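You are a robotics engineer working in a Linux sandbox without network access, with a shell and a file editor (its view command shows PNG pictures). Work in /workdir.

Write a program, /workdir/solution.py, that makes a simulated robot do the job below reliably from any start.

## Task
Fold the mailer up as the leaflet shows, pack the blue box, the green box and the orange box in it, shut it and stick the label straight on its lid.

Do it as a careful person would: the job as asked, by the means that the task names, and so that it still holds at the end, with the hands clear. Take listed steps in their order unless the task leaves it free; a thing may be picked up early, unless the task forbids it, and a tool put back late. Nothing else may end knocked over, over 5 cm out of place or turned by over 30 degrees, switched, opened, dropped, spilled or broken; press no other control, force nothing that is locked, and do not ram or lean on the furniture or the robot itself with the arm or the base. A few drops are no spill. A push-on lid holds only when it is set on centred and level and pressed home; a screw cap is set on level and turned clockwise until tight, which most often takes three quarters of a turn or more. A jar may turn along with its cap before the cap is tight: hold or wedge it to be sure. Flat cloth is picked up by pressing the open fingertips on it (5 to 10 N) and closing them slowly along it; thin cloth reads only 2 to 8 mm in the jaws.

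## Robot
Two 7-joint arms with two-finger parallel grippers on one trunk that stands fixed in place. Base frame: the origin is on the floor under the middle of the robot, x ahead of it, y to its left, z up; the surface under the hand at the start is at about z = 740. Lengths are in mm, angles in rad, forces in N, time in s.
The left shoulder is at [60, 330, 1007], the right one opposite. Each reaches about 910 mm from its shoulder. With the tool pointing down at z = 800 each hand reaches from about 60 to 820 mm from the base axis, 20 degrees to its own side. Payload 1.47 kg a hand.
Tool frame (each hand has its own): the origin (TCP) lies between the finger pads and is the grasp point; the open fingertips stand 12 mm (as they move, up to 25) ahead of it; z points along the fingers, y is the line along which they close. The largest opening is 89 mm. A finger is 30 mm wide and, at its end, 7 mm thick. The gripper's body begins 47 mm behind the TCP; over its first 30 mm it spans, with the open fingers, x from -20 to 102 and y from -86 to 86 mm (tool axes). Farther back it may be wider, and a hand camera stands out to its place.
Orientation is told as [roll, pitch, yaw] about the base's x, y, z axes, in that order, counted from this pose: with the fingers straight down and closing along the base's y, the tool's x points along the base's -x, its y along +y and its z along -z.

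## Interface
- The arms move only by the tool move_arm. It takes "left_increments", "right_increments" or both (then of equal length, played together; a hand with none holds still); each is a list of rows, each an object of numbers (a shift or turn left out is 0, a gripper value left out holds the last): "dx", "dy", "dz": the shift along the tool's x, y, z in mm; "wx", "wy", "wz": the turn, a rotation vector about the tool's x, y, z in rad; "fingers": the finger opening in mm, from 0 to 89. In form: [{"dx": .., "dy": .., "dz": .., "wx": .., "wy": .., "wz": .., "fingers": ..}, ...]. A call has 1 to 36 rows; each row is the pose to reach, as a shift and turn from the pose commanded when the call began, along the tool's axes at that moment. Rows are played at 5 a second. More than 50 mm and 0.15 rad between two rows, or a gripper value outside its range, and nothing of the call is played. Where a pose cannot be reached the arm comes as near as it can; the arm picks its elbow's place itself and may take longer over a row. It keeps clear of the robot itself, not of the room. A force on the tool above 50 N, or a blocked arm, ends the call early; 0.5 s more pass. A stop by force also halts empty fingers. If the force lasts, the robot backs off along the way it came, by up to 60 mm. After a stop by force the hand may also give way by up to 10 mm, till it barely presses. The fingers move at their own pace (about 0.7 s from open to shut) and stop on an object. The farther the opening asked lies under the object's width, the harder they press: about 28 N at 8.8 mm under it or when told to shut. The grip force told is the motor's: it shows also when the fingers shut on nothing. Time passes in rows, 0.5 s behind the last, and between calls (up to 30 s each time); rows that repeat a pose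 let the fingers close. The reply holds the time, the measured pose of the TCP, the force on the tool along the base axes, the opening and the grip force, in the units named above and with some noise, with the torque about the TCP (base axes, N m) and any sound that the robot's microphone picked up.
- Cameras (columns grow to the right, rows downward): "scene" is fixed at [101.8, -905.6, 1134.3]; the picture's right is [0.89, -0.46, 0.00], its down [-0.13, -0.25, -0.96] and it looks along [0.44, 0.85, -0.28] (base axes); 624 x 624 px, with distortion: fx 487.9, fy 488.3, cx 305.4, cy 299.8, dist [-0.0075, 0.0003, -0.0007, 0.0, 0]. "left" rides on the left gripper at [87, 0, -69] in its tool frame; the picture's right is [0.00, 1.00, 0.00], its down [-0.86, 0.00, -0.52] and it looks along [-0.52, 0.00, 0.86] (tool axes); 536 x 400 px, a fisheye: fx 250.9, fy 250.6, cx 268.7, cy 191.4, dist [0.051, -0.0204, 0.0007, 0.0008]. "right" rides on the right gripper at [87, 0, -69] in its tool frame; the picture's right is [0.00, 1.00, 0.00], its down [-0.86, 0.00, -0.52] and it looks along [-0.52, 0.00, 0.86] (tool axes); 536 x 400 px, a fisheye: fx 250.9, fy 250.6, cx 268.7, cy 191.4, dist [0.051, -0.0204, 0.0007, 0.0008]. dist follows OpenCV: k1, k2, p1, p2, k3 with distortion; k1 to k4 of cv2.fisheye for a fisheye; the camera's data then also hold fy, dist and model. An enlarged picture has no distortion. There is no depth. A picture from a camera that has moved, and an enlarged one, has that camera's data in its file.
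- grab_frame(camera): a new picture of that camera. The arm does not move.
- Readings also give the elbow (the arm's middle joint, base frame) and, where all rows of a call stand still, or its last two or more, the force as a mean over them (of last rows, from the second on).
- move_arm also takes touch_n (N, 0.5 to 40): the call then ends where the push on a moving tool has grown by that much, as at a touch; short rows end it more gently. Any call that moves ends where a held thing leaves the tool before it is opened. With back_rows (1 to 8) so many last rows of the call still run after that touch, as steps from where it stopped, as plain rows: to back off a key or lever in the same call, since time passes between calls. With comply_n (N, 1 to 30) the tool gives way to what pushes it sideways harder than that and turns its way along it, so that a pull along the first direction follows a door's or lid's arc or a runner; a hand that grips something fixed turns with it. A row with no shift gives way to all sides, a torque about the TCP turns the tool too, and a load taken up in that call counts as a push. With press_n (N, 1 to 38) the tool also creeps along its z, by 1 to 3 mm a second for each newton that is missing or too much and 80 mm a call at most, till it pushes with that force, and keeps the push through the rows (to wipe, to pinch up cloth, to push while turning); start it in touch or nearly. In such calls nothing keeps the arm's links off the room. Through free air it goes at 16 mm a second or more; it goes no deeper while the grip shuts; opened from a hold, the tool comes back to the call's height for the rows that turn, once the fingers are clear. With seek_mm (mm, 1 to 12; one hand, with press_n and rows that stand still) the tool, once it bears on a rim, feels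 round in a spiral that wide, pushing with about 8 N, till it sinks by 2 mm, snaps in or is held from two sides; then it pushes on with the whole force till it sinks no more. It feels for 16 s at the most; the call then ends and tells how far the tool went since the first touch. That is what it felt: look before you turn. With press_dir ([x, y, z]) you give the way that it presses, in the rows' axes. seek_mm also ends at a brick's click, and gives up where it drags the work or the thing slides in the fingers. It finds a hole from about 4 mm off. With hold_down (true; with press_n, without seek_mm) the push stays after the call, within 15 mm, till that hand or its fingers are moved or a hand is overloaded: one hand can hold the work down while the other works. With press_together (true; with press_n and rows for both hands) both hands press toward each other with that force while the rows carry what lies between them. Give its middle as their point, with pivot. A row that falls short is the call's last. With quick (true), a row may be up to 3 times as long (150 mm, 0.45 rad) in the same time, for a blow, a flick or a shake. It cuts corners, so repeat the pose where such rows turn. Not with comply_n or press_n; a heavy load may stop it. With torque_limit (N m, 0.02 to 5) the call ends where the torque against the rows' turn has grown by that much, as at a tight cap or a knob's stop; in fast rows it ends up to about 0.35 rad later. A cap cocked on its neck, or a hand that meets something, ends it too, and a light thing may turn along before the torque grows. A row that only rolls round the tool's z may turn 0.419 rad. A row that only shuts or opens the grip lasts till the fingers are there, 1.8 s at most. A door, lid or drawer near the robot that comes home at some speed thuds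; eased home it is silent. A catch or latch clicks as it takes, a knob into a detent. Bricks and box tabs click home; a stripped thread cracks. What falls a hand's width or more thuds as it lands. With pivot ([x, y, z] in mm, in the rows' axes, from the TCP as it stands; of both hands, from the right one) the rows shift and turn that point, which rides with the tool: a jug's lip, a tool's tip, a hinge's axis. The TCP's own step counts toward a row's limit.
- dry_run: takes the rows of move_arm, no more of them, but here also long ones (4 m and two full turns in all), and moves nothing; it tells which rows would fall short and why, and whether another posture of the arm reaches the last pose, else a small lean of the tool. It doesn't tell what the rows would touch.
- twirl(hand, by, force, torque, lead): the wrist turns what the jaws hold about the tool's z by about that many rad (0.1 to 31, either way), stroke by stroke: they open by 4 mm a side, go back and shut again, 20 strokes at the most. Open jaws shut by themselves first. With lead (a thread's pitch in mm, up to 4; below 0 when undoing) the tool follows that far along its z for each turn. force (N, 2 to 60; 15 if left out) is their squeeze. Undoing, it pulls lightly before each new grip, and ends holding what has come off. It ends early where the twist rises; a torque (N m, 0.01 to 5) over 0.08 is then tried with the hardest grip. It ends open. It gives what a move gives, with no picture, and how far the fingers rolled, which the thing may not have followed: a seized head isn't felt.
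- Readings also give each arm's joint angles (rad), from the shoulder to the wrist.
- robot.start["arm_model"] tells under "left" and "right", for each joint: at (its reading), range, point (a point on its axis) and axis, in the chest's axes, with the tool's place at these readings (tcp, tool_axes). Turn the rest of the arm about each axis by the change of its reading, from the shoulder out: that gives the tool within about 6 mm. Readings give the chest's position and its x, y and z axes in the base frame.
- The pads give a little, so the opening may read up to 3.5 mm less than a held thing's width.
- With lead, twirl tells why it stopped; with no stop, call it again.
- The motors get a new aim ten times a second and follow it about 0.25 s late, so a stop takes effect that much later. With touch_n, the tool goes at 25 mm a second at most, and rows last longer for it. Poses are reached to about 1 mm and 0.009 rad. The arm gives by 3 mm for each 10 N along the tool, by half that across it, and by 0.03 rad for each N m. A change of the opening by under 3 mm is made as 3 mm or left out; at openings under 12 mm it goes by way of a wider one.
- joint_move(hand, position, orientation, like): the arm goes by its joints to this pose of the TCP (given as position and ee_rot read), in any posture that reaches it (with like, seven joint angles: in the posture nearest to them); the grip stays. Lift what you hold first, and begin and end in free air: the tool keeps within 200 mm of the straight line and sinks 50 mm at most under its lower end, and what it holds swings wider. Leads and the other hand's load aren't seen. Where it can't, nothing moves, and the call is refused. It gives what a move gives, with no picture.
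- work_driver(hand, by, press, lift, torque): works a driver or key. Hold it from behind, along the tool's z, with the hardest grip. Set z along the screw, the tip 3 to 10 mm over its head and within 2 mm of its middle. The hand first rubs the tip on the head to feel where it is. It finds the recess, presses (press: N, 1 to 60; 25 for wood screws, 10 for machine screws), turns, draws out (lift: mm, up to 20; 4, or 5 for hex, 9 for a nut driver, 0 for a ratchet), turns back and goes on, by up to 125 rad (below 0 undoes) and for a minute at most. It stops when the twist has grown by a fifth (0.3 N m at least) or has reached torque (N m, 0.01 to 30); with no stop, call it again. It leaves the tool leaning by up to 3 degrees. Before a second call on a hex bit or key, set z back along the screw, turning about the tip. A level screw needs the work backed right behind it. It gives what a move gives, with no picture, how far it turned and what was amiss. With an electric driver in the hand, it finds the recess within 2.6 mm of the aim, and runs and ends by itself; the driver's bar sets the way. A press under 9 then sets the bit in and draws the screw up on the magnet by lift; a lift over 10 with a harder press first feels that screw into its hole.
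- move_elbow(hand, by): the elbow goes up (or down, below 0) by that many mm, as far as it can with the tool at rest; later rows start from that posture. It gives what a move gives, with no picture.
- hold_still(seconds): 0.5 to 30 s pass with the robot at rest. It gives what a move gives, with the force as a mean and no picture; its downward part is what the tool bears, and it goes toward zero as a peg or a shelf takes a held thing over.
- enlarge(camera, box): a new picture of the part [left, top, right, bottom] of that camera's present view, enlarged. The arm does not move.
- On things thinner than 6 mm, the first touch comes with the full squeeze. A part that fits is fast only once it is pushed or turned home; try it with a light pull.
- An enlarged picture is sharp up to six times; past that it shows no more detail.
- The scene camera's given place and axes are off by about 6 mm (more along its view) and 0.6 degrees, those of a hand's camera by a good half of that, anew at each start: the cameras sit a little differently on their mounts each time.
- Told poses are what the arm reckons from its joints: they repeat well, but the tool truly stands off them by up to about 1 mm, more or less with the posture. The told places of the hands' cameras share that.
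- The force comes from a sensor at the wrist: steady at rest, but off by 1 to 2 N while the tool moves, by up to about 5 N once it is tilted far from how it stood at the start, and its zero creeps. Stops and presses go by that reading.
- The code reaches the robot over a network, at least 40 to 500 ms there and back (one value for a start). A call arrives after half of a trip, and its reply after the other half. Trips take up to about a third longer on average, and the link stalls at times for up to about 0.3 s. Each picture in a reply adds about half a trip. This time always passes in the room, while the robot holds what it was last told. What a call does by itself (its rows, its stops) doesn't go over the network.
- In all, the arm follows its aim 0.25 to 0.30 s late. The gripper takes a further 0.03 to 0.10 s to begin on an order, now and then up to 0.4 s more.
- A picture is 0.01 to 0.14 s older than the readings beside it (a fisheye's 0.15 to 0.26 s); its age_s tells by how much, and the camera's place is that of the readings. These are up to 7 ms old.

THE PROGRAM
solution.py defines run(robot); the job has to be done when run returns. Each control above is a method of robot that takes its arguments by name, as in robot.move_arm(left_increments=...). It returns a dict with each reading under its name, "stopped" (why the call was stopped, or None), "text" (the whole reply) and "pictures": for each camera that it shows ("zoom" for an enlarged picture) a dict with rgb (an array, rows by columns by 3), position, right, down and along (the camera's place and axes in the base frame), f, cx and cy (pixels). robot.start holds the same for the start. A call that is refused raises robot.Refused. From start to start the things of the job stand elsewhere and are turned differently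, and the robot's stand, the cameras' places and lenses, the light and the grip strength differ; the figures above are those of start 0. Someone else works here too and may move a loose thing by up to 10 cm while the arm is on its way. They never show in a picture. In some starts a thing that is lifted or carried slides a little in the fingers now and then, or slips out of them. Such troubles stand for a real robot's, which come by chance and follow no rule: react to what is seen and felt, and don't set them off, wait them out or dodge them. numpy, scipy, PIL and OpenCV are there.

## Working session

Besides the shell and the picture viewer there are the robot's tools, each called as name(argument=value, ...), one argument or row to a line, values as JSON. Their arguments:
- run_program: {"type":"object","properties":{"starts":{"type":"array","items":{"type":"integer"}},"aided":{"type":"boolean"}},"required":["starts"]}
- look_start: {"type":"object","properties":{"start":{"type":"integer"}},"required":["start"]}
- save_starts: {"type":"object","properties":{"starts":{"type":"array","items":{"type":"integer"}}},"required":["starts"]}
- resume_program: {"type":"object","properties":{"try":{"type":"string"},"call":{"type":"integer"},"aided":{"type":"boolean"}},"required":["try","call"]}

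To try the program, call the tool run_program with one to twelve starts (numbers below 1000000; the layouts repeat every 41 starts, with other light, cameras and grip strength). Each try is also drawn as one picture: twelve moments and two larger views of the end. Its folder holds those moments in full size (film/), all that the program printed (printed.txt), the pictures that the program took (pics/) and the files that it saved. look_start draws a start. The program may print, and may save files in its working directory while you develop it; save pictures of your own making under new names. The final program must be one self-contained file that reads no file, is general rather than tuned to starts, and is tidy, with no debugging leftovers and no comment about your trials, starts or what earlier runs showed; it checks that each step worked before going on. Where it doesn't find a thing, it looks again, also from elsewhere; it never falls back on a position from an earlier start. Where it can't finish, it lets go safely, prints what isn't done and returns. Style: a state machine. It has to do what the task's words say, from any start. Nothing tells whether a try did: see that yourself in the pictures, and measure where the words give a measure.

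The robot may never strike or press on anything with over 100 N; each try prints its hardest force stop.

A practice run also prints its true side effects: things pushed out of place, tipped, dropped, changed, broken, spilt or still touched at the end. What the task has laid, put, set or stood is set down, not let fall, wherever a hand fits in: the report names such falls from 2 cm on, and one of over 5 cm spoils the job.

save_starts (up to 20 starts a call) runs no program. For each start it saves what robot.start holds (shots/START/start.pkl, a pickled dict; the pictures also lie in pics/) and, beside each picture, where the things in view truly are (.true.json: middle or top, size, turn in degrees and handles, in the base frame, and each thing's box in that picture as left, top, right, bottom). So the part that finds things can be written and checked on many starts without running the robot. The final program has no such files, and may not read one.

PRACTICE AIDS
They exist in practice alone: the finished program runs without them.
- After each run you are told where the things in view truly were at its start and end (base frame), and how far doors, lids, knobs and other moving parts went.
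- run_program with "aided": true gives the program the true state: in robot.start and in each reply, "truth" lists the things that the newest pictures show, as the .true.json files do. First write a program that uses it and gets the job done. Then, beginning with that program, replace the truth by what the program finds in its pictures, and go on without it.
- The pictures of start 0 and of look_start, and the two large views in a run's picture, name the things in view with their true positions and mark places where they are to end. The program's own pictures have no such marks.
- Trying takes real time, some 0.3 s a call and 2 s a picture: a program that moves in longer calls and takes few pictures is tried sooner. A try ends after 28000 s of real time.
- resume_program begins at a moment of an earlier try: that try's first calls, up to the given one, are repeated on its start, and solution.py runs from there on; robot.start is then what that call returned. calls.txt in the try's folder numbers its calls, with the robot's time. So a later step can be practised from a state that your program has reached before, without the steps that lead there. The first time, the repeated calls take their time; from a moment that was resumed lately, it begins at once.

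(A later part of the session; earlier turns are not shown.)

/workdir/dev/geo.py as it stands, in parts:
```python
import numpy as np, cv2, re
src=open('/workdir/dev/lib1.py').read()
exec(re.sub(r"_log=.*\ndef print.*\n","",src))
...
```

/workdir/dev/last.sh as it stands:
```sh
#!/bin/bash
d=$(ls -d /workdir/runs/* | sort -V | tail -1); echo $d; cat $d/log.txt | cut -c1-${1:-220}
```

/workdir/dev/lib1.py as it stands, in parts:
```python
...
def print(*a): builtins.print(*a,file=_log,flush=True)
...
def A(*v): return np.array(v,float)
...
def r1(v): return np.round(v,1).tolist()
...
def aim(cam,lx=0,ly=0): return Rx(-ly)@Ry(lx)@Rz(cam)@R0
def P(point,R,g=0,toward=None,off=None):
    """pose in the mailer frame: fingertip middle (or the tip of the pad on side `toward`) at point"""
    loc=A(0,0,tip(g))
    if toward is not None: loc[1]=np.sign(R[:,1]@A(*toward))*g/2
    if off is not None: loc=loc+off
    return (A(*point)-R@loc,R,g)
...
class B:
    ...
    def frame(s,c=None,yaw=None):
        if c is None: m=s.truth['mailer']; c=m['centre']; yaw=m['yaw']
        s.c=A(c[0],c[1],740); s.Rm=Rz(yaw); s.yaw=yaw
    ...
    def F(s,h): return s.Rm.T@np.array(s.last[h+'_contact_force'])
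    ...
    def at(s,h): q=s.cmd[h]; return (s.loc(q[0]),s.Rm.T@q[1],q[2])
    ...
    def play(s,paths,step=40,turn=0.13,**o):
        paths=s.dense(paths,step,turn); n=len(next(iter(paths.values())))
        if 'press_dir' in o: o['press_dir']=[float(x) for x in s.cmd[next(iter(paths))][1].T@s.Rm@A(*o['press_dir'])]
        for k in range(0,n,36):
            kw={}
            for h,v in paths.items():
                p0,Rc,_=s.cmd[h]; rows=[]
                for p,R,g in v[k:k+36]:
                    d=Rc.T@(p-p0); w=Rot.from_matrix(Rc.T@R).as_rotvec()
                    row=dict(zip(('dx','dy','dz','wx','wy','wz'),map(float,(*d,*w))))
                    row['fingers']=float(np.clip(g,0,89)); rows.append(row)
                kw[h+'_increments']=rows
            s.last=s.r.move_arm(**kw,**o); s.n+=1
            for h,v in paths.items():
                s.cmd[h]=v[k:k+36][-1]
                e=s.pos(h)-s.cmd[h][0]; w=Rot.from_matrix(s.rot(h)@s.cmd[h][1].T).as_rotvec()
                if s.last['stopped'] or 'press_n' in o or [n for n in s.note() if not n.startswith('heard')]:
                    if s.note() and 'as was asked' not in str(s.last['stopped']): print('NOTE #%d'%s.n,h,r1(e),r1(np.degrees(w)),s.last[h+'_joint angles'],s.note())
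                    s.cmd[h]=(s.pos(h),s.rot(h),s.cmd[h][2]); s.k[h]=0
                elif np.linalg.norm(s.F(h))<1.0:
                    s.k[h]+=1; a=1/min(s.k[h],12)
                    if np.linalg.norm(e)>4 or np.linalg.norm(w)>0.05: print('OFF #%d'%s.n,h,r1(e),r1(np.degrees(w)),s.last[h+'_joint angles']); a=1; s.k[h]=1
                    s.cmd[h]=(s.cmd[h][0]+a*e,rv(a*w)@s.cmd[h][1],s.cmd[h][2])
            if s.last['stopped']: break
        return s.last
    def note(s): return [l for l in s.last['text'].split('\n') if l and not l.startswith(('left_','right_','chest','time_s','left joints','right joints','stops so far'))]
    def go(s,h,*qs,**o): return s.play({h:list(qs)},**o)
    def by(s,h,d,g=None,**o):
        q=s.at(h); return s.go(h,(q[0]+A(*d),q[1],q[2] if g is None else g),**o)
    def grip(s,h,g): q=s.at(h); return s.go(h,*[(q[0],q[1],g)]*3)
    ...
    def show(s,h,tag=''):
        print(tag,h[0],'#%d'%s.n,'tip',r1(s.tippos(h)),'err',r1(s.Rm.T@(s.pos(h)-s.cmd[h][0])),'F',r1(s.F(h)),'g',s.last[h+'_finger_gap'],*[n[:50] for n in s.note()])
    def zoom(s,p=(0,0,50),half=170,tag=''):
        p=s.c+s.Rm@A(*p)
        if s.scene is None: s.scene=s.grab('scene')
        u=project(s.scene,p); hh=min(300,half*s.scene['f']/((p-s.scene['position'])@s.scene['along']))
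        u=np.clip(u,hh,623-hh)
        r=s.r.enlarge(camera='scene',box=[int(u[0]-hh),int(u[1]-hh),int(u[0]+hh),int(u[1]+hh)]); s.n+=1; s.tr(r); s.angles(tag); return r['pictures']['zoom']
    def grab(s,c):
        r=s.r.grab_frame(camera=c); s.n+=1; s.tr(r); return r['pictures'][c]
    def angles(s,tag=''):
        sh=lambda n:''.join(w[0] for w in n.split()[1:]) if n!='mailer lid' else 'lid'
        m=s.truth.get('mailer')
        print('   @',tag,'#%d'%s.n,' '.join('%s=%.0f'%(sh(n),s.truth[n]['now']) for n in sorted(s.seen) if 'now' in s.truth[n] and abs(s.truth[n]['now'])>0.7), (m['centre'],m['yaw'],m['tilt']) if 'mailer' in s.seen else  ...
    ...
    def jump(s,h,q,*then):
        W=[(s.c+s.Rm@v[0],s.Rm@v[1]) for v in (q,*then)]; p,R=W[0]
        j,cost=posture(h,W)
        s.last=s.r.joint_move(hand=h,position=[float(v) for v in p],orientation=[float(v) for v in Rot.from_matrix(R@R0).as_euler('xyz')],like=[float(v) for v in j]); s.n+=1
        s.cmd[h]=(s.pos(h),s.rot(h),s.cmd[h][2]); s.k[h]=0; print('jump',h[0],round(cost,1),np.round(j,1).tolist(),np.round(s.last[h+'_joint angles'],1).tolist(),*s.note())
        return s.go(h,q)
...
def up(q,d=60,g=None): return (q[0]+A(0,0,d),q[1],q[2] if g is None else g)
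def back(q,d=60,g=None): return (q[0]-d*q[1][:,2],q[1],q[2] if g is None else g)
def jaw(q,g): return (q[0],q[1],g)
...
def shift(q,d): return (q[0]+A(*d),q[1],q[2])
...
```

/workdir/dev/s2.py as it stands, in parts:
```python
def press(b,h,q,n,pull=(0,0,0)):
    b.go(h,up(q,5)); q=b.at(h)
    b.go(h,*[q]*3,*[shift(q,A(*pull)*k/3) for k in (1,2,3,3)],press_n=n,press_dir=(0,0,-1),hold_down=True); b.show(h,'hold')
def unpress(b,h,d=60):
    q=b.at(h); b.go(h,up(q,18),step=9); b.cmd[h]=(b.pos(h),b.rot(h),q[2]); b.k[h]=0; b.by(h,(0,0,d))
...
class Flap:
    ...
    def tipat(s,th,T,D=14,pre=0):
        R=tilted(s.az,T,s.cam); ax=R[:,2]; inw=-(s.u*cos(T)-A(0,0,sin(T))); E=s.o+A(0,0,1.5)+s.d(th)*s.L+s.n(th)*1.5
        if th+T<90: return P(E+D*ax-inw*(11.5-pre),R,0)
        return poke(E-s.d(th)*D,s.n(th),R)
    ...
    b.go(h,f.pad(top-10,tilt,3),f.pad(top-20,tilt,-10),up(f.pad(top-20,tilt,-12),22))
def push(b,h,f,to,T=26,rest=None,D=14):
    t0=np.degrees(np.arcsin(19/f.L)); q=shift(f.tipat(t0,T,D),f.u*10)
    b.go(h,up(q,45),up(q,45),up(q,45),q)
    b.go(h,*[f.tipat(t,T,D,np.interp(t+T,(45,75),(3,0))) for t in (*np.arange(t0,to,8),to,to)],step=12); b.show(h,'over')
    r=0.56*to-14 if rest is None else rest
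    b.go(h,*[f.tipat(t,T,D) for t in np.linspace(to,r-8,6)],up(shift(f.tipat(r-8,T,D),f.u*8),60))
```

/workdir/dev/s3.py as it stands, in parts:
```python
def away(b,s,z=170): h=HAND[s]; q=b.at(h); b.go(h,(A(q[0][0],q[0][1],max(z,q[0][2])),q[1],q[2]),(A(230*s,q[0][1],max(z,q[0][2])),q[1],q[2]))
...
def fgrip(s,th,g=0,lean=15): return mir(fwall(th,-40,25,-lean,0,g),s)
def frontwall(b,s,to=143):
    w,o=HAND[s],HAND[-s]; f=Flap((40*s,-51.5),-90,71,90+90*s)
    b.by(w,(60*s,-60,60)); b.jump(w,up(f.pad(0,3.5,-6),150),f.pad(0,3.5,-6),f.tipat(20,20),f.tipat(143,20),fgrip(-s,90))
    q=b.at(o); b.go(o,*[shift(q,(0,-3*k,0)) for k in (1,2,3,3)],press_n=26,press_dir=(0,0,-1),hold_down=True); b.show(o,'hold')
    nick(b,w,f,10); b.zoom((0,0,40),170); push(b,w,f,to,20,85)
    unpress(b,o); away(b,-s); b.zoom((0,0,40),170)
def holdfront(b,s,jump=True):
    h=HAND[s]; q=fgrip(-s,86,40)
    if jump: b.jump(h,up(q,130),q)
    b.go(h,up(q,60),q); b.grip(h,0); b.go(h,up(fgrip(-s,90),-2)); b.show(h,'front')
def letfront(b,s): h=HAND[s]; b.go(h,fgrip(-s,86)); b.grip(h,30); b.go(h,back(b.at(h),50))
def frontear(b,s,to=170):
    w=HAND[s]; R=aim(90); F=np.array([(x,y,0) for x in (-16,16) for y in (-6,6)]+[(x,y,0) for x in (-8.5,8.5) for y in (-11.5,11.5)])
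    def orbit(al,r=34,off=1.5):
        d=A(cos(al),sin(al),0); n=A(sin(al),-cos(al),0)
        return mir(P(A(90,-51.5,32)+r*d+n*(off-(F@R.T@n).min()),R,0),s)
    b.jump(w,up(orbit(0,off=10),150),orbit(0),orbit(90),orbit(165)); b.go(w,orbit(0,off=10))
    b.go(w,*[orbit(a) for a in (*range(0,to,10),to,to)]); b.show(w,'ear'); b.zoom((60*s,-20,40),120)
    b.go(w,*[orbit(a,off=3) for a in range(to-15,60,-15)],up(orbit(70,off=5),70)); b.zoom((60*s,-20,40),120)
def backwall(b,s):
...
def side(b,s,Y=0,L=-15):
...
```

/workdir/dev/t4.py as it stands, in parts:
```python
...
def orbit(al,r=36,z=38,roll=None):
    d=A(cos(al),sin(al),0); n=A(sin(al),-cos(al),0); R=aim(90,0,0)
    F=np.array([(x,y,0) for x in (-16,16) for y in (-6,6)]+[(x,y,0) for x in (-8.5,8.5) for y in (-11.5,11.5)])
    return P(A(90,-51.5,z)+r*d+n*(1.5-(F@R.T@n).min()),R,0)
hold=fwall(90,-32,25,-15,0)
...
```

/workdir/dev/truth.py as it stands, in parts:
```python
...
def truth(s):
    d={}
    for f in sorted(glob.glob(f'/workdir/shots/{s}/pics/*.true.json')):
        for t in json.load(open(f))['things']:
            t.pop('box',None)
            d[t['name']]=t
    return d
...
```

View /workdir/dev/m.png

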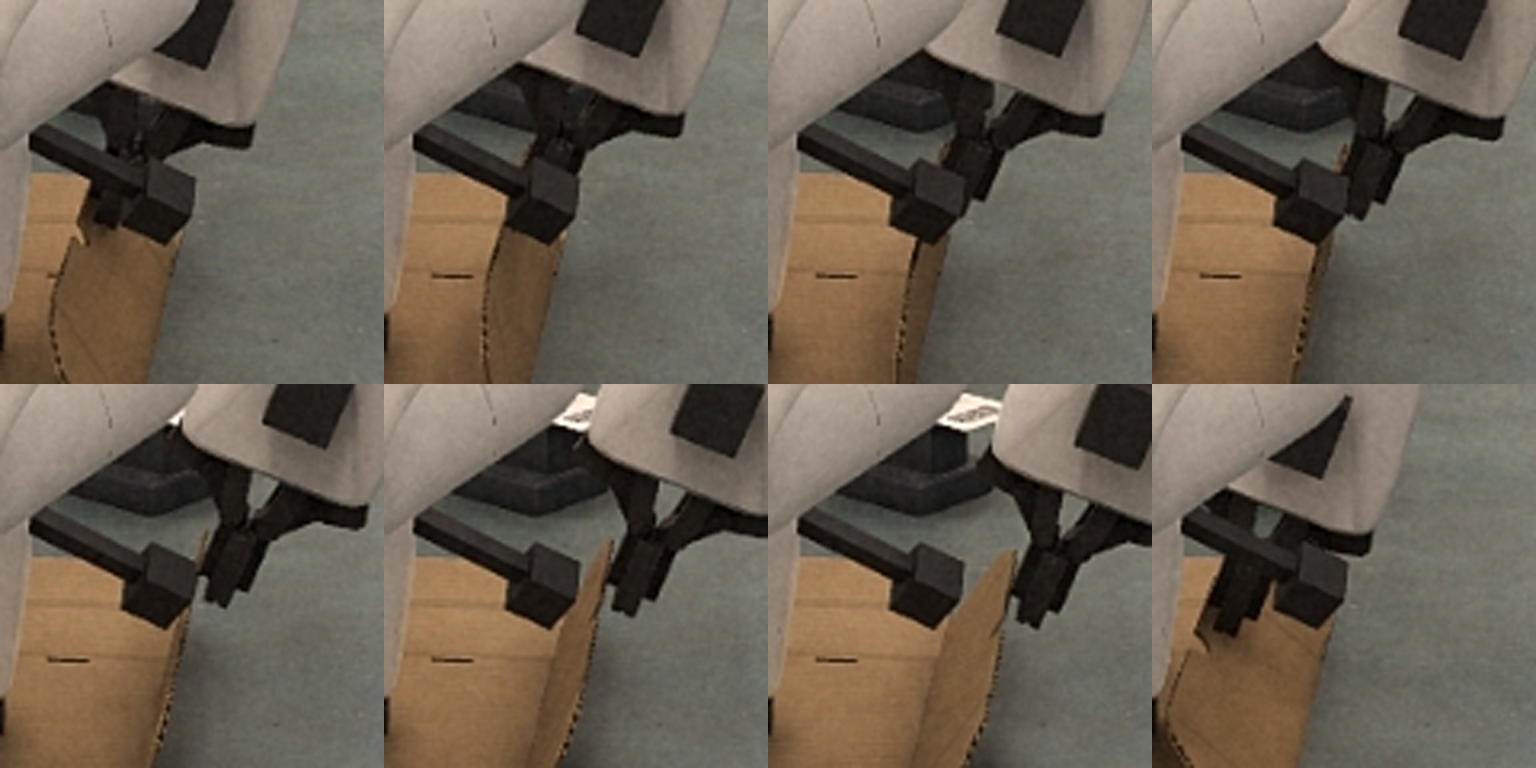

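```bash
cd /workdir
python3 - <<'EOF'
import re
s=open('dev/s2.py').read()
a=s.index('def push(')
s=s[:a]+'''def push(b,h,f,to,T=26,rest=None,D=21):
    t0=np.degrees(np.arcsin(19/f.L)); q=shift(f.tipat(t0,T,14),f.u*10)
    b.go(h,up(q,45),up(q,45),up(q,45),q)
    b.go(h,*[f.tipat(t,T,np.interp(t,(t0,t0+30),(14,D)),np.interp(t+T,(45,75),(3,0))) for t in (*np.arange(t0,to,8),to,to)],step=12); b.show(h,'over')
    r=0.56*to-14 if rest is None else rest
    b.go(h,*[f.tipat(t,T,D) for t in np.linspace(to,r-8,6)]); b.show(h,'back'); b.go(h,up(shift(f.tipat(r-8,T,D),f.u*8),60))
'''
open('dev/s2.py','w').write(s)
s=open('dev/s3.py').read()
s=s.replace("push(b,w,f,to,20,85)\n    unpress(b,o); away(b,-s); b.zoom((0,0,40),170)","push(b,w,f,to,20,85); b.zoom((0,0,40),170)")
s=s.replace("def frontear(b,s,to=170):","def frontear(b,s,to=170,z=32):").replace("A(90,-51.5,32)","A(90,-51.5,z)")
open('dev/s3.py','w').write(s)
s=open('dev/lib1.py').read()
s=s.replace("            if s.last['stopped']: break\n","            if s.last['stopped'] and 'as was asked' not in str(s.last['stopped']) and 'touch_n' not in o: s.zoom(); raise RuntimeError(s.last['stopped'])\n            if s.last['stopped']: break\n")
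open('dev/lib1.py','w').write(s)
EOF
cat > dev/e13.py <<'EOF'
def run(robot):
    b=B(robot,40); b.frame((457,66),-86); b.cmd['left']=jaw(b.cmd['left'],0)
    frontwall(b,1,141); frontear(b,1,z=12); away(b,1); unpress(b,'left'); away(b,-1)
    q=P((10,34,8),aim(90,25,0),0); b.jump('right',up(q,150),q); press(b,'right',q,26)
    frontear(b,-1,z=12); unpress(b,'right'); away(b,1); away(b,-1); b.zoom((0,0,40),170); b.frame()
    backwall(b,-1); b.frame(); side(b,-1)
    b.grip('right',30); b.go('right',back(b.at('right'),70)); away(b,1); b.zoom((0,0,60),170)
    side(b,1)
    b.grip('left',30); b.grip('right',30); b.go('left',back(b.at('left'),70)); b.go('right',back(b.at('right'),70)); away(b,1); away(b,-1); b.zoom((0,0,90),170)
EOF
cat dev/lib1.py dev/s2.py dev/s3.py dev/e13.py > solution.py
```

```text
(no output)
```

resume_program(
  try="029_start4",
  call=40,
  aided=true,
)

```text
start 4: the program crashed; ended at 114 s after 19 calls; force stops 1, the hardest at 50 N; side effects: sp mailer is still touched; sp mailer right front ear is still touched; picture: runs/033_start4/film.png
truly, at the start (base frame, mm): mailer middle [456.0, 66.0, 741.0], turned -86.0 degrees; blue box middle [428.0, 402.0, 748.0], turned -52.0 degrees; mailer inside top [460.0, 66.0, 743.0], turned -86.0 degrees; green box middle [547.0, 429.0, 748.0], turned 31.0 degrees; orange box middle [612.0, 286.0, 748.0], turned -41.0 degrees; label middle [445.0, -289.0, 800.0], turned -123.0 degrees; mailer right outer wall middle [464.0, -63.0, 741.0], turned to -0.0 degrees (shut 90.0, open 0.0); mailer right wall top middle [467.0, -102.0, 741.0], turned to -0.0 degrees (shut 90.0, open 0.0); mailer right front ear middle [378.0, -53.0, 741.0], turned to -0.0 degrees (shut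 90.0, open 0.0); mailer right back ear middle [549.0, -41.0, 741.0], turned to 0.0 degrees (shut 90.0, open 0.0); mailer right inner wall middle [470.0, -140.0, 741.0], turned to -0.0 degrees (shut 90.0, open 0.0); mailer front wall middle [369.0, 60.0, 741.0], turned to 0.0 degrees (shut 90.0, open 0.0); mailer back wall middle [542.0, 72.0, 741.0], turned to -0.0 degrees (shut 90.0, open 0.0); mailer right lid wing middle [634.0, -30.0, 741.0], turned to 0.0 degrees (shut 90.0, open 0.0); mailer lid middle [628.0, 77.0, 741.0], turned to -0.0 degrees (shut 90.0, open 0.0); mailer left front ear middle [363.0, 172.0, 741.0], turned to -0.0 degrees (shut 90.0, open 0.0)
truly, at the end (base frame, mm): mailer middle [457.0, 65.0, 741.0], turned -86.0 degrees; blue box middle [428.0, 402.0, 748.0], turned -52.0 degrees; mailer inside top [461.0, 65.0, 743.0], turned -86.0 degrees; green box middle [547.0, 429.0, 748.0], turned 31.0 degrees; orange box middle [612.0, 286.0, 748.0], turned -41.0 degrees; label middle [445.0, -289.0, 800.0], turned -123.0 degrees; mailer right front ear middle [399.0, -52.0, 772.0], turned to -1.4 degrees (shut 90.0, open 0.0); mailer back wall middle [544.0, 71.0, 741.0], turned to 0.0 degrees (shut 90.0, open 0.0); mailer left back ear middle [536.0, 161.0, 764.0], turned to 90.3 degrees (shut 90.0, open 0.0); mailer front wall middle [391.0, 61.0, 774.0], turned to 65.7 degrees (shut 90.0, open 0.0); mailer right outer wall middle [466.0, -64.0, 742.0], turned to 0.3 degrees (shut 90.0, open 0.0); mailer left outer wall middle [448.0, 194.0, 742.0], turned to 0.0 degrees (shut 90.0, open 0.0); mailer right back ear middle [548.0, -20.0, 764.0], turned to 87.5 degrees (shut 90.0, open 0.0); mailer right wall top middle [468.0, -102.0,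 742.0], turned to -0.0 degrees (shut 90.0, open 0.0); mailer left front ear middle [383.0, 173.0, 772.0], turned to -0.9 degrees (shut 90.0, open 0.0); mailer right inner wall middle [471.0, -140.0, 742.0], turned to -0.0 degrees (shut 90.0, open 0.0)
truly, parts that move: mailer right outer wall turns from 90 (shut) to 0 (open) degrees: -0 at the start, -0 to 0.3 on the way, 0.3 at the end; mailer right wall top turns from 90 (shut) to 0 (open) degrees: -0 at the start, -0 to -0 on the way, -0 at the end; mailer right front ear turns from 90 (shut) to 0 (open) degrees: -0 at the start, -5.3 to -0 on the way, -1.4 at the end; mailer right back ear turns from 90 (shut) to 0 (open) degrees: 0 at the start, 0 to 168.4 on the way, 87.5 at the end; mailer right inner wall turns from 90 (shut) to 0 (open) degrees: -0 at the start, -0 to -0 on the way, -0 at the end; mailer front wall turns from 90 (shut) to 0 (open) degrees: 0 at the start, 0 to 137.8 on the way, 65.7 at the end; mailer back wall turns from 90 (shut) to 0 (open) degrees: -0 at the start, -0 to -0 on the way, 0 at the end; mailer right lid wing turns from 90 (shut) to 0 (open) degrees: 0 at the start, 0 to 0 on the way, 0 at the end
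Traceback (most recent call last):
  File "solution.py", line 265, in run
    frontwall(b,1,141); frontear(b,1,z=12); away(b,1); unpress(b,'left'); away(b,-1)
                        ~~~~~~~~^^^^^^^^^^
  File "solution.py", line 226, in frontear
    b.jump(w,up(orbit(0,off=10),150),orbit(0),orbit(90),orbit(165)); b.go(w,orbit(0,off=10))
                                                                     ~~~~^^^^^^^^^^^^^^^^^^^
  File "solution.py", line 124, in go
    def go(s,h,*qs,**o): return s.play({h:list(qs)},**o)
                                ~~~~~~^^^^^^^^^^^^^^^^^^
  File "solution.py", line 120, in play
    if s.last['stopped'] and 'as was asked' not in str(s.last['stopped']) and 'touch_n' not in o: s.zoom(); raise RuntimeError(s.last['stopped'])
                                                                                                            ^^^^^^^^^^^^^^^^^^^^^^^^^^^^^^^^^^^^^
RuntimeError: stopped in row 4 (right hand): the force on the tool passed its limit at 50 N (the readings are from after the stop); the commanded pose is now the measured one
```

```bash
cd /workdir && dev/last.sh 170
```

```text
/workdir/runs/033_start4
jump r 47.5 [0.7, 0.0, 0.2, 2.2, -0.1, 0.9, 2.4] [0.5, 0.0, 0.4, 2.2, -0.1, 0.9, 2.4]
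hold l #44 tip [-6.4, 35.1, 3.4] err [0.0, 0.0, 0.0] F [-4.8, 6.3, 24.6] g 0.0
table right 0.22
nick r #47 tip [39.0, -57.4, 66.1] err [-1.1, -5.0, 2.1] F [3.0, -10.7, 10.2] g 73.3
   @  #50 fw=23 lbe=90 rbe=88 ([457.0, 65.0, 741.0], -86.0, 0)
over r #52 tip [40.0, -16.5, 37.0] err [-0.0, -1.6, 1.4] F [1.4, -5.1, 3.6] g 0.0
back r #53 tip [40.5, -74.5, 47.8] err [0.3, 0.1, 0.2] F [-0.2, -0.2, 0.0] g 0.0
   @  #55 fw=70 lbe=90 lfe=-1 rbe=88 rfe=-1 ([457.0, 65.0, 741.0], -86.0, 0)
jump r 0.1 [-0.9, 0.8, 1.8, 2.2, -0.8, 1.3, -1.9] [-0.9, 0.8, 1.8, 2.2, -0.8, 1.3, -1.9]
NOTE #58 right [-0.0, 1.8, 47.7] [-0.3, 0.9, -0.1] [-0.731, 0.789, 1.492, 2.309, -0.956, 1.037, -1.843] ['stopped in row 4 (right hand): the force on the tool passed its 
   @  #59 fw=66 lbe=90 lfe=-1 rbe=88 rfe=-2 ([457.0, 65.0, 741.0], -86.0, 0)
```

```bash
cd /workdir && cat > dev/e12.py <<'EOF'
def run(robot):
    b=B(robot,52); b.frame((457,65),-86); f=Flap((40,-51.5),-90,71,180); h='right'
    def z(tag):
        b.grab('scene'); print(tag,b.last['time_s'],b.truth['mailer front wall']['now'],r1(b.F(h)))
    for tag,dw,to in (('dwell',8,141),('again',0,141),('again',0,141),('dwell',20,141),('more',0,147),('more',8,147)):
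        if tag!='dwell' or dw>10: b.go(h,*[f.tipat(t,20,21) for t in (*np.arange(65,to,8),to,to)],step=12)
        if dw: robot.hold_still(seconds=dw); b.n+=1
        z(tag); b.go(h,*[f.tipat(t,20,21) for t in np.linspace(to,60,10)]); z('  rest')
    robot.hold_still(seconds=25); z('later'); b.angles()
EOF
cat dev/lib1.py dev/s2.py dev/s3.py dev/e12.py > solution.py
```

```text
(no output)
```

resume_program(
  try="033_start4",
  call=52,
  aided=true,
)

```text
start 4: the program ran to its end; ended at 198 s after 28 calls; force stops 0; side effects: sp mailer is still touched; picture: runs/034_start4/film.png
truly, at the start (base frame, mm): mailer middle [456.0, 66.0, 741.0], turned -86.0 degrees; blue box middle [428.0, 402.0, 748.0], turned -52.0 degrees; mailer inside top [460.0, 66.0, 743.0], turned -86.0 degrees; green box middle [547.0, 429.0, 748.0], turned 31.0 degrees; orange box middle [612.0, 286.0, 748.0], turned -41.0 degrees; label middle [445.0, -289.0, 800.0], turned -123.0 degrees; mailer right outer wall middle [464.0, -63.0, 741.0], turned to -0.0 degrees (shut 90.0, open 0.0); mailer right wall top middle [467.0, -102.0, 741.0], turned to -0.0 degrees (shut 90.0, open 0.0); mailer right front ear middle [378.0, -53.0, 741.0], turned to -0.0 degrees (shut 90.0, open 0.0); mailer right back ear middle [549.0, -41.0, 741.0], turned to 0.0 degrees (shut 90.0, open 0.0); mailer right inner wall middle [470.0, -140.0, 741.0], turned to -0.0 degrees (shut 90.0, open 0.0); mailer front wall middle [369.0, 60.0, 741.0], turned to 0.0 degrees (shut 90.0, open 0.0); mailer back wall middle [542.0, 72.0, 741.0], turned to -0.0 degrees (shut 90.0, open 0.0); mailer right lid wing middle [634.0, -30.0, 741.0], turned to 0.0 degrees (shut 90.0, open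 0.0); mailer lid middle [628.0, 77.0, 741.0], turned to -0.0 degrees (shut 90.0, open 0.0); mailer left front ear middle [363.0, 172.0, 741.0], turned to -0.0 degrees (shut 90.0, open 0.0)
truly, at the end (base frame, mm): mailer middle [456.0, 64.0, 741.0], turned -86.0 degrees; blue box middle [428.0, 402.0, 748.0], turned -52.0 degrees; mailer inside top [460.0, 65.0, 743.0], turned -86.0 degrees; green box middle [547.0, 429.0, 748.0], turned 31.0 degrees; orange box middle [612.0, 286.0, 748.0], turned -41.0 degrees; label middle [445.0, -289.0, 800.0], turned -123.0 degrees; mailer back wall middle [543.0, 71.0, 741.0], turned to 0.0 degrees (shut 90.0, open 0.0); mailer front wall middle [403.0, 60.0, 777.0], turned to 85.9 degrees (shut 90.0, open 0.0); mailer right front ear middle [407.0, -52.0, 775.0], turned to -8.9 degrees (shut 90.0, open 0.0); mailer left back ear middle [535.0, 160.0, 764.0], turned to 90.2 degrees (shut 90.0, open 0.0); mailer left outer wall middle [447.0, 193.0, 742.0], turned to 0.0 degrees (shut 90.0, open 0.0); mailer right back ear middle [548.0, -20.0, 764.0], turned to 87.4 degrees (shut 90.0, open 0.0); mailer left front ear middle [391.0, 172.0, 775.0], turned to -8.9 degrees (shut 90.0, open 0.0); mailer lid middle [628.0, 77.0, 742.0], turned to -0.0 degrees (shut 90.0, open 0.0); mailer right outer wall middle [466.0, -64.0, 742.0], turned to 0.0 degrees (shut 90.0, open 0.0); mailer left wall top middle [444.0, 232.0, 742.0], turned to -0.0 degrees (shut 90.0, open 0.0)
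truly, parts that move: mailer right outer wall turns from 90 (shut) to 0 (open) degrees: -0 at the start, -0 to -0 on the way, 0 at the end; mailer right wall top turns from 90 (shut) to 0 (open) degrees: -0 at the start, -0 to -0 on the way, -0 at the end; mailer right front ear turns from 90 (shut) to 0 (open) degrees: -0 at the start, -21.4 to -0 on the way, -8.9 at the end; mailer right back ear turns from 90 (shut) to 0 (open) degrees: 0 at the start, 0 to 87.5 on the way, 87.4 at the end; mailer right inner wall turns from 90 (shut) to 0 (open) degrees: -0 at the start, -0 to -0 on the way, -0 at the end; mailer front wall turns from 90 (shut) to 0 (open) degrees: 0 at the start, 0 to 144.3 on the way, 85.9 at the end; mailer back wall turns from 90 (shut) to 0 (open) degrees: -0 at the start, -0 to -0 on the way, 0 at the end; mailer right lid wing turns from 90 (shut) to 0 (open) degrees: 0 at the start, 0 to 0 on the way, 0 at the end
```

```bash
cd /workdir && dev/last.sh 170
```

```text
/workdir/runs/034_start4
dwell 102.3 138.8 [1.3, -5.5, 4.1]
  rest 113.6 81.9 [0.2, 0.6, 0.6]
again 116.6 138.8 [1.1, -5.5, 3.6]
  rest 119.3 82.1 [0.3, 0.5, 0.6]
again 122.4 138.8 [1.2, -5.4, 3.9]
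  rest 125.1 82.2 [0.3, 0.4, 0.5]
dwell 128.1 138.8 [1.0, -5.6, 3.8]
  rest 151.5 82.4 [0.0, 0.1, 0.6]
more 154.9 143.2 [2.4, -7.9, 7.2]
  rest 157.6 83.6 [0.0, 0.6, 0.5]
more 160.9 144.3 [2.1, -7.3, 7.2]
  rest 172.1 86.0 [-0.1, 0.6, 0.8]
later 172.1 85.9 [-0.1, 0.6, 0.8]
   @  #79 fw=86 lbe=90 lfe=-9 rbe=87 rfe=-9 ([456.0, 64.0, 741.0], -86.0, 0)
```

```bash
cd /workdir
python3 - <<'EOF'
s=open('dev/s3.py').read()
s=s.replace("b.jump(w,up(orbit(0,off=10),150),orbit(0),orbit(90),orbit(165)); b.go(w,orbit(0,off=10))","b.by(w,(0,0,90)); b.jump(w,up(orbit(0,off=26),150),orbit(0),orbit(90),orbit(165)); b.go(w,orbit(0,off=26))")
s=s.replace("range(0,to,10),to,to)]); b.show(w,'ear')","range(0,to,10),*[to]*10)]); b.show(w,'ear')")
open('dev/s3.py','w').write(s)
EOF
cat > dev/e13.py <<'EOF'
def run(robot):
    b=B(robot,56); b.frame((457,65),-86); b.cmd['left']=jaw(b.cmd['left'],0)
    frontear(b,1,z=12); away(b,1); unpress(b,'left'); away(b,-1)
    q=P((10,34,8),aim(90,25,0),0); b.jump('right',up(q,150),q); press(b,'right',q,26)
    frontear(b,-1,z=12); unpress(b,'right'); away(b,1); away(b,-1); b.zoom((0,0,40),170); b.frame()
    backwall(b,-1); b.frame(); side(b,-1)
    b.grip('right',30); b.go('right',back(b.at('right'),70)); away(b,1); b.zoom((0,0,60),170)
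    side(b,1)
    b.grip('left',30); b.grip('right',30); b.go('left',back(b.at('left'),70)); b.go('right',back(b.at('right'),70)); away(b,1); away(b,-1); b.zoom((0,0,90),170)
EOF
cat dev/lib1.py dev/s2.py dev/s3.py dev/e13.py > solution.py
```

```text
(no output)
```

resume_program(
  try="034_start4",
  call=56,
  aided=true,
)

```text
start 4: the program crashed; ended at 126 s after 6 calls; force stops 1, the hardest at 52 N; side effects: sp mailer is still touched; sp mailer right front ear is still touched; sp mailer front is still touched; picture: runs/035_start4/film.png
truly, at the start (base frame, mm): mailer middle [456.0, 66.0, 741.0], turned -86.0 degrees; blue box middle [428.0, 402.0, 748.0], turned -52.0 degrees; mailer inside top [460.0, 66.0, 743.0], turned -86.0 degrees; green box middle [547.0, 429.0, 748.0], turned 31.0 degrees; orange box middle [612.0, 286.0, 748.0], turned -41.0 degrees; label middle [445.0, -289.0, 800.0], turned -123.0 degrees; mailer right outer wall middle [464.0, -63.0, 741.0], turned to -0.0 degrees (shut 90.0, open 0.0); mailer right wall top middle [467.0, -102.0, 741.0], turned to -0.0 degrees (shut 90.0, open 0.0); mailer right front ear middle [378.0, -53.0, 741.0], turned to -0.0 degrees (shut 90.0, open 0.0); mailer right back ear middle [549.0, -41.0, 741.0], turned to 0.0 degrees (shut 90.0, open 0.0); mailer right inner wall middle [470.0, -140.0, 741.0], turned to -0.0 degrees (shut 90.0, open 0.0); mailer front wall middle [369.0, 60.0, 741.0], turned to 0.0 degrees (shut 90.0, open 0.0); mailer back wall middle [542.0, 72.0, 741.0], turned to -0.0 degrees (shut 90.0, open 0.0); mailer right lid wing middle [634.0, -30.0, 741.0], turned to 0.0 degrees (shut 90.0, open 0.0); mailer lid middle [628.0, 77.0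, 741.0], turned to -0.0 degrees (shut 90.0, open 0.0); mailer left front ear middle [363.0, 172.0, 741.0], turned to -0.0 degrees (shut 90.0, open 0.0)
truly, at the end (base frame, mm): mailer middle [470.0, 72.0, 741.0], turned -79.0 degrees; blue box middle [428.0, 402.0, 748.0], turned -52.0 degrees; mailer inside top [474.0, 73.0, 743.0], turned -79.0 degrees; green box middle [547.0, 429.0, 748.0], turned 31.0 degrees; orange box middle [612.0, 286.0, 748.0], turned -41.0 degrees; label middle [445.0, -289.0, 800.0], turned -123.0 degrees; mailer right front ear middle [448.0, -47.0, 775.0], turned to 12.2 degrees (shut 90.0, open 0.0); mailer back wall middle [555.0, 89.0, 741.0], turned to 0.0 degrees (shut 90.0, open 0.0); mailer right outer wall middle [495.0, -54.0, 741.0], turned to 0.0 degrees (shut 90.0, open 0.0); mailer front wall middle [422.0, 63.0, 777.0], turned to 94.0 degrees (shut 90.0, open 0.0); mailer right wall top middle [502.0, -93.0, 742.0], turned to 1.1 degrees (shut 90.0, open 0.0); mailer left back ear middle [536.0, 177.0, 764.0], turned to 90.3 degrees (shut 90.0, open 0.0); mailer right inner wall middle [510.0, -130.0, 742.0], turned to -0.0 degrees (shut 90.0, open 0.0); mailer right back ear middle [571.0, -1.0, 764.0], turned to 87.4 degrees (shut 90.0, open 0.0); mailer left outer wall middle [445.0, 199.0, 742.0], turned to 0.3 degrees (shut 90.0, open 0.0); mailer left front ear middle [399.0, 173.0, 775.0], turned to -0.9 degrees (shut 90.0, open 0.0)
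truly, parts that move: mailer right outer wall turns from 90 (shut) to 0 (open) degrees: -0 at the start, -0 to -0 on the way, 0 at the end; mailer right wall top turns from 90 (shut) to 0 (open) degrees: -0 at the start, -0 to 1.1 on the way, 1.1 at the end; mailer right front ear turns from 90 (shut) to 0 (open) degrees: -0 at the start, -7.6 to 12.8 on the way, 12.2 at the end; mailer right back ear turns from 90 (shut) to 0 (open) degrees: 0 at the start, 0 to 87.5 on the way, 87.4 at the end; mailer right inner wall turns from 90 (shut) to 0 (open) degrees: -0 at the start, -0 to -0 on the way, -0 at the end; mailer front wall turns from 90 (shut) to 0 (open) degrees: 0 at the start, 0 to 138.8 on the way, 94 at the end; mailer back wall turns from 90 (shut) to 0 (open) degrees: -0 at the start, -0 to -0 on the way, 0 at the end; mailer right lid wing turns from 90 (shut) to 0 (open) degrees: 0 at the start, 0 to 0 on the way, 0 at the end
Traceback (most recent call last):
  File "solution.py", line 265, in run
    frontear(b,1,z=12); away(b,1); unpress(b,'left'); away(b,-1)
    ~~~~~~~~^^^^^^^^^^
  File "solution.py", line 227, in frontear
    b.go(w,*[orbit(a) for a in (*range(0,to,10),*[to]*10)]); b.show(w,'ear'); b.zoom((60*s,-20,40),120)
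    ~~~~^^^^^^^^^^^^^^^^^^^^^^^^^^^^^^^^^^^^^^^^^^^^^^^^^^^
  File "solution.py", line 124, in go
    def go(s,h,*qs,**o): return s.play({h:list(qs)},**o)
                                ~~~~~~^^^^^^^^^^^^^^^^^^
  File "solution.py", line 120, in play
    if s.last['stopped'] and 'as was asked' not in str(s.last['stopped']) and 'touch_n' not in o: s.zoom(); raise RuntimeError(s.last['stopped'])
                                                                                                            ^^^^^^^^^^^^^^^^^^^^^^^^^^^^^^^^^^^^^
RuntimeError: stopped in row 10 (right hand): the force on the tool passed its limit at 52 N (the readings are from after the stop); the commanded pose is now the measured one
```

```bash
cd /workdir && dev/last.sh 170
```

```text
/workdir/runs/035_start4
jump r 0.1 [-0.9, 0.8, 1.9, 2.3, -0.8, 1.3, -1.9] [-0.9, 0.8, 1.9, 2.3, -0.8, 1.3, -1.9]
NOTE #61 right [0.7, -66.9, 0.7] [-1.7, 0.5, 0.1] [-0.578, 0.901, 1.29, 2.173, -1.091, 1.042, -1.857] ['stopped in row 10 (right hand): the force on the tool passed its l
   @  #62 fw=94 lbe=90 lfe=-1 rbe=87 rfe=12 rwt=1 ([470.0, 72.0, 741.0], -79.0, 0)
```

```bash
cd /workdir
python3 - <<'EOF'
s=open('dev/s3.py').read()
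s=s.replace("q=fgrip(-s,86,40)","q=fgrip(-s,83,40)").replace("b.go(h,up(fgrip(-s,90),-2)); b.show(h,'front')","b.go(h,up(fgrip(-s,86),-2)); b.show(h,'front')").replace("b.go(h,fgrip(-s,86)); b.grip(h,30)","b.go(h,fgrip(-s,83)); b.grip(h,30)")
s=s.replace("b.by(w,(0,0,90)); b.jump(w,up(orbit","b.jump(w,up(orbit").replace("orbit(0,off=26)","orbit(0,off=20)")
open('dev/s3.py','w').write(s)
EOF
cat > dev/e13.py <<'EOF'
def run(robot):
    b=B(robot,56); b.frame((457,65),-86); b.cmd['left']=jaw(b.cmd['left'],0)
    b.by('right',(0,-10,100)); unpress(b,'left'); away(b,-1); holdfront(b,1)
    frontear(b,-1); away(b,-1); letfront(b,1); away(b,1); b.zoom((0,0,40),170); b.frame()
    holdfront(b,-1); frontear(b,1); away(b,1); letfront(b,-1); away(b,-1); b.zoom((0,0,40),170); b.frame()
    backwall(b,-1); b.frame(); side(b,-1)
    b.grip('right',30); b.go('right',back(b.at('right'),70)); away(b,1); b.zoom((0,0,60),170)
    side(b,1)
    b.grip('left',30); b.grip('right',30); b.go('left',back(b.at('left'),70)); b.go('right',back(b.at('right'),70)); away(b,1); away(b,-1); b.zoom((0,0,90),170)
EOF
cat dev/lib1.py dev/s2.py dev/s3.py dev/e13.py > solution.py
```

```text
(no output)
```

resume_program(
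  try="034_start4",
  call=56,
  aided=true,
)

```text
start 4: the program crashed; ended at 222 s after 62 calls; force stops 1, the hardest at 50 N; side effects: sp mailer front is still touched; picture: runs/036_start4/film.png
truly, at the start (base frame, mm): mailer middle [456.0, 66.0, 741.0], turned -86.0 degrees; blue box middle [428.0, 402.0, 748.0], turned -52.0 degrees; mailer inside top [460.0, 66.0, 743.0], turned -86.0 degrees; green box middle [547.0, 429.0, 748.0], turned 31.0 degrees; orange box middle [612.0, 286.0, 748.0], turned -41.0 degrees; label middle [445.0, -289.0, 800.0], turned -123.0 degrees; mailer right outer wall middle [464.0, -63.0, 741.0], turned to -0.0 degrees (shut 90.0, open 0.0); mailer right wall top middle [467.0, -102.0, 741.0], turned to -0.0 degrees (shut 90.0, open 0.0); mailer right front ear middle [378.0, -53.0, 741.0], turned to -0.0 degrees (shut 90.0, open 0.0); mailer right back ear middle [549.0, -41.0, 741.0], turned to 0.0 degrees (shut 90.0, open 0.0); mailer right inner wall middle [470.0, -140.0, 741.0], turned to -0.0 degrees (shut 90.0, open 0.0); mailer front wall middle [369.0, 60.0, 741.0], turned to 0.0 degrees (shut 90.0, open 0.0); mailer back wall middle [542.0, 72.0, 741.0], turned to -0.0 degrees (shut 90.0, open 0.0); mailer right lid wing middle [634.0, -30.0, 741.0], turned to 0.0 degrees (shut 90.0, open 0.0); mailer lid middle [628.0, 77.0, 741.0], turned to -0.0 degrees (shut 90.0, open 0.0); mailer left front ear middle [363.0, 172.0, 741.0], turned to -0.0 degrees (shut 90.0, open 0.0)
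truly, at the end (base frame, mm): mailer middle [457.0, 60.0, 741.0], turned -83.0 degrees; blue box middle [428.0, 402.0, 748.0], turned -52.0 degrees; mailer inside top [461.0, 60.0, 743.0], turned -83.0 degrees; green box middle [547.0, 429.0, 748.0], turned 31.0 degrees; orange box middle [612.0, 286.0, 748.0], turned -41.0 degrees; label middle [445.0, -289.0, 800.0], turned -123.0 degrees; mailer front wall middle [402.0, 53.0, 776.0], turned to 83.5 degrees (shut 90.0, open 0.0); mailer tuck flap middle [709.0, 89.0, 743.0], turned to 3.5 degrees (shut 90.0, open 0.0); mailer right front ear middle [435.0, -33.0, 778.0], turned to 90.8 degrees (shut 90.0, open 0.0); mailer lid middle [628.0, 79.0, 742.0], turned to -0.2 degrees (shut 90.0, open 0.0); mailer back wall middle [544.0, 70.0, 742.0], turned to 0.1 degrees (shut 90.0, open 0.0); mailer left front ear middle [414.0, 145.0, 778.0], turned to 90.5 degrees (shut 90.0, open 0.0); mailer left lid wing middle [615.0, 187.0, 742.0], turned to 0.1 degrees (shut 90.0, open 0.0); mailer right back ear middle [552.0, -21.0, 764.0], turned to 87.5 degrees (shut 90.0, open 0.0); mailer right outer wall middle [472.0, -69.0, 742.0], turned to 0.4 degrees (shut 90.0, open 0.0); mailer left back ear middle [532.0, 159.0, 764.0], turned to 90.2 degrees (shut 90.0, open 0.0)
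truly, parts that move: mailer right outer wall turns from 90 (shut) to 0 (open) degrees: -0 at the start, -0 to 0.4 on the way, 0.4 at the end; mailer right wall top turns from 90 (shut) to 0 (open) degrees: -0 at the start, -0 to -0 on the way, 0 at the end; mailer right front ear turns from 90 (shut) to 0 (open) degrees: -0 at the start, -7.6 to 164.9 on the way, 90.8 at the end; mailer right back ear turns from 90 (shut) to 0 (open) degrees: 0 at the start, 0 to 99.3 on the way, 87.5 at the end; mailer right inner wall turns from 90 (shut) to 0 (open) degrees: -0 at the start, -0 to -0 on the way, -0 at the end; mailer front wall turns from 90 (shut) to 0 (open) degrees: 0 at the start, 0 to 138.8 on the way, 83.5 at the end; mailer back wall turns from 90 (shut) to 0 (open) degrees: -0 at the start, -0.1 to 0.1 on the way, 0.1 at the end; mailer right lid wing turns from 90 (shut) to 0 (open) degrees: 0 at the start, 0 to 1.4 on the way, 1.4 at the end
Traceback (most recent call last):
  File "solution.py", line 268, in run
    backwall(b,-1); b.frame(); side(b,-1)
    ~~~~~~~~^^^^^^
  File "solution.py", line 236, in backwall
    unpress(b,o,110); b.go(o,up(q2,110)); press(b,o,q2,14)
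                                          ~~~~~^^^^^^^^^^^
  File "solution.py", line 178, in press
    b.go(h,up(q,5)); q=b.at(h)
    ~~~~^^^^^^^^^^^
  File "solution.py", line 124, in go
    def go(s,h,*qs,**o): return s.play({h:list(qs)},**o)
                                ~~~~~~^^^^^^^^^^^^^^^^^^
  File "solution.py", line 120, in play
    if s.last['stopped'] and 'as was asked' not in str(s.last['stopped']) and 'touch_n' not in o: s.zoom(); raise RuntimeError(s.last['stopped'])
                                                                                                            ^^^^^^^^^^^^^^^^^^^^^^^^^^^^^^^^^^^^^
RuntimeError: stopped in row 3 (right hand): the force on the tool passed its limit at 50 N (the readings are from after the stop); the commanded pose is now the measured one
```

```bash
cd /workdir && dev/last.sh 170 | grep -v ^jump
```

```text
/workdir/runs/036_start4
OFF #58 left [-10.7, -1.6, -14.3] [0.4, 1.2, -0.3] [-0.668, 0.691, 1.004, 2.347, -0.503, 0.29, -2.419]
front r #65 tip [39.3, -54.3, 46.6] err [-0.6, 0.2, 1.3] F [0.6, 0.1, 1.5] g 2.7
ear l #69 tip [-59.7, -27.5, 32.4] err [0.0, 0.1, 0.3] F [0.1, -0.0, 0.2] g 0.0
   @  #70 fw=86 lbe=90 lfe=164 rbe=87 rfe=-1 ([457.0, 65.0, 742.0], -86.0, 0)
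   @  #72 fw=86 lbe=90 lfe=91 rbe=87 rfe=-1 ([457.0, 65.0, 742.0], -86.0, 0)
   @  #78 lbe=90 lfe=91 rfe=-1 ([458.0, 65.0, 742.0], -86.0, 0)
front l #83 tip [-39.3, -54.2, 47.1] err [0.6, 0.4, 1.8] F [0.1, -2.3, 5.2] g 2.7
ear r #87 tip [59.8, -27.2, 32.3] err [0.0, 0.2, 0.2] F [0.1, 0.5, 0.7] g 0.0
   @  #88 fw=86 lbe=90 lfe=91 rbe=87 rfe=165 ([459.0, 66.0, 742.0], -86.0, 0)
   @  #90 fw=86 lbe=90 lfe=91 rbe=87 rfe=91 ([459.0, 66.0, 741.0], -86.0, 0)
   @  #96 lfe=91 rbe=87 rfe=91 ([459.0, 66.0, 742.0], -86.0, 0)
hold r #102 tip [28.3, 153.6, 10.8] err [0.0, 0.0, 0.0] F [-3.2, -14.4, 26.1] g 0.0
table left 0.12
nick l #105 tip [-29.7, 218.3, 52.3] err [0.2, 0.5, 0.0] F [-0.2, -1.3, 0.1] g 69.9
   @  #107 lbe=90 rbe=98 rfe=91 rlw=1 tf=3 ([457.0, 60.0, 742.0], -84.0, 0)
NOTE #108 left [-44.8, -3.5, 58.5] [0.1, -1.4, 0.1] [0.216, 1.358, 0.63, 0.307, -0.562, 1.637, 2.039] ['left hand out of reach, approached as far as the arm can: row 1 (r
NOTE #109 left [47.5, 2.8, 14.5] [0.1, -1.4, 0.1] [0.206, 1.349, 0.628, 0.335, -0.559, 1.621, 2.044] ['left hand out of reach, approached as far as the arm can: row 1 (ro
over l #109 tip [-29.5, 259.7, 58.4] err [0.0, 0.0, 0.0] F [0.4, -0.5, 0.3] g 0.0 left hand out of reach, approached as far as the a
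NOTE #110 left [-23.3, -1.0, 15.9] [-0.1, -0.1, 0.1] [0.202, 1.375, 0.609, 0.346, -0.534, 1.604, 2.039] ['left hand out of reach, approached as far as the arm can: row 6 
back l #110 tip [-30.6, 255.5, 37.1] err [0.0, 0.0, 0.0] F [0.2, -0.6, 0.4] g 0.0 left hand out of reach, approached as far as the a
NOTE #111 left [-31.5, -1.8, -42.5] [-0.1, -0.1, -0.4] [0.222, 1.386, 0.559, 0.309, -0.489, 1.616, 2.018] ['left hand out of reach, approached as far as the arm can: row 
   @  #112 lbe=90 rbe=98 rfe=91 rlw=1 tf=4 ([457.0, 60.0, 742.0], -83.0, 0)
tuck l #113 tip [-30.0, 222.4, 40.6] err [0.0, 0.0, 0.0] F [0.5, -0.7, -0.2] g 0.0
OFF #116 right [-0.7, -2.7, -4.4] [0.3, -0.4, -0.1] [1.19, 0.166, -0.415, 2.246, -0.234, 0.424, 2.478]
NOTE #117 right [-0.7, 0.6, 14.7] [0.1, 0.5, 0.4] [1.126, 0.379, -0.349, 2.26, -0.159, 0.211, 2.449] ['stopped in row 3 (right hand): the force on the tool passed its lim
   @  #118 fw=83 lbe=90 lfe=90 rbe=88 rfe=91 tf=4 ([457.0, 60.0, 741.0], -83.0, 0)
```

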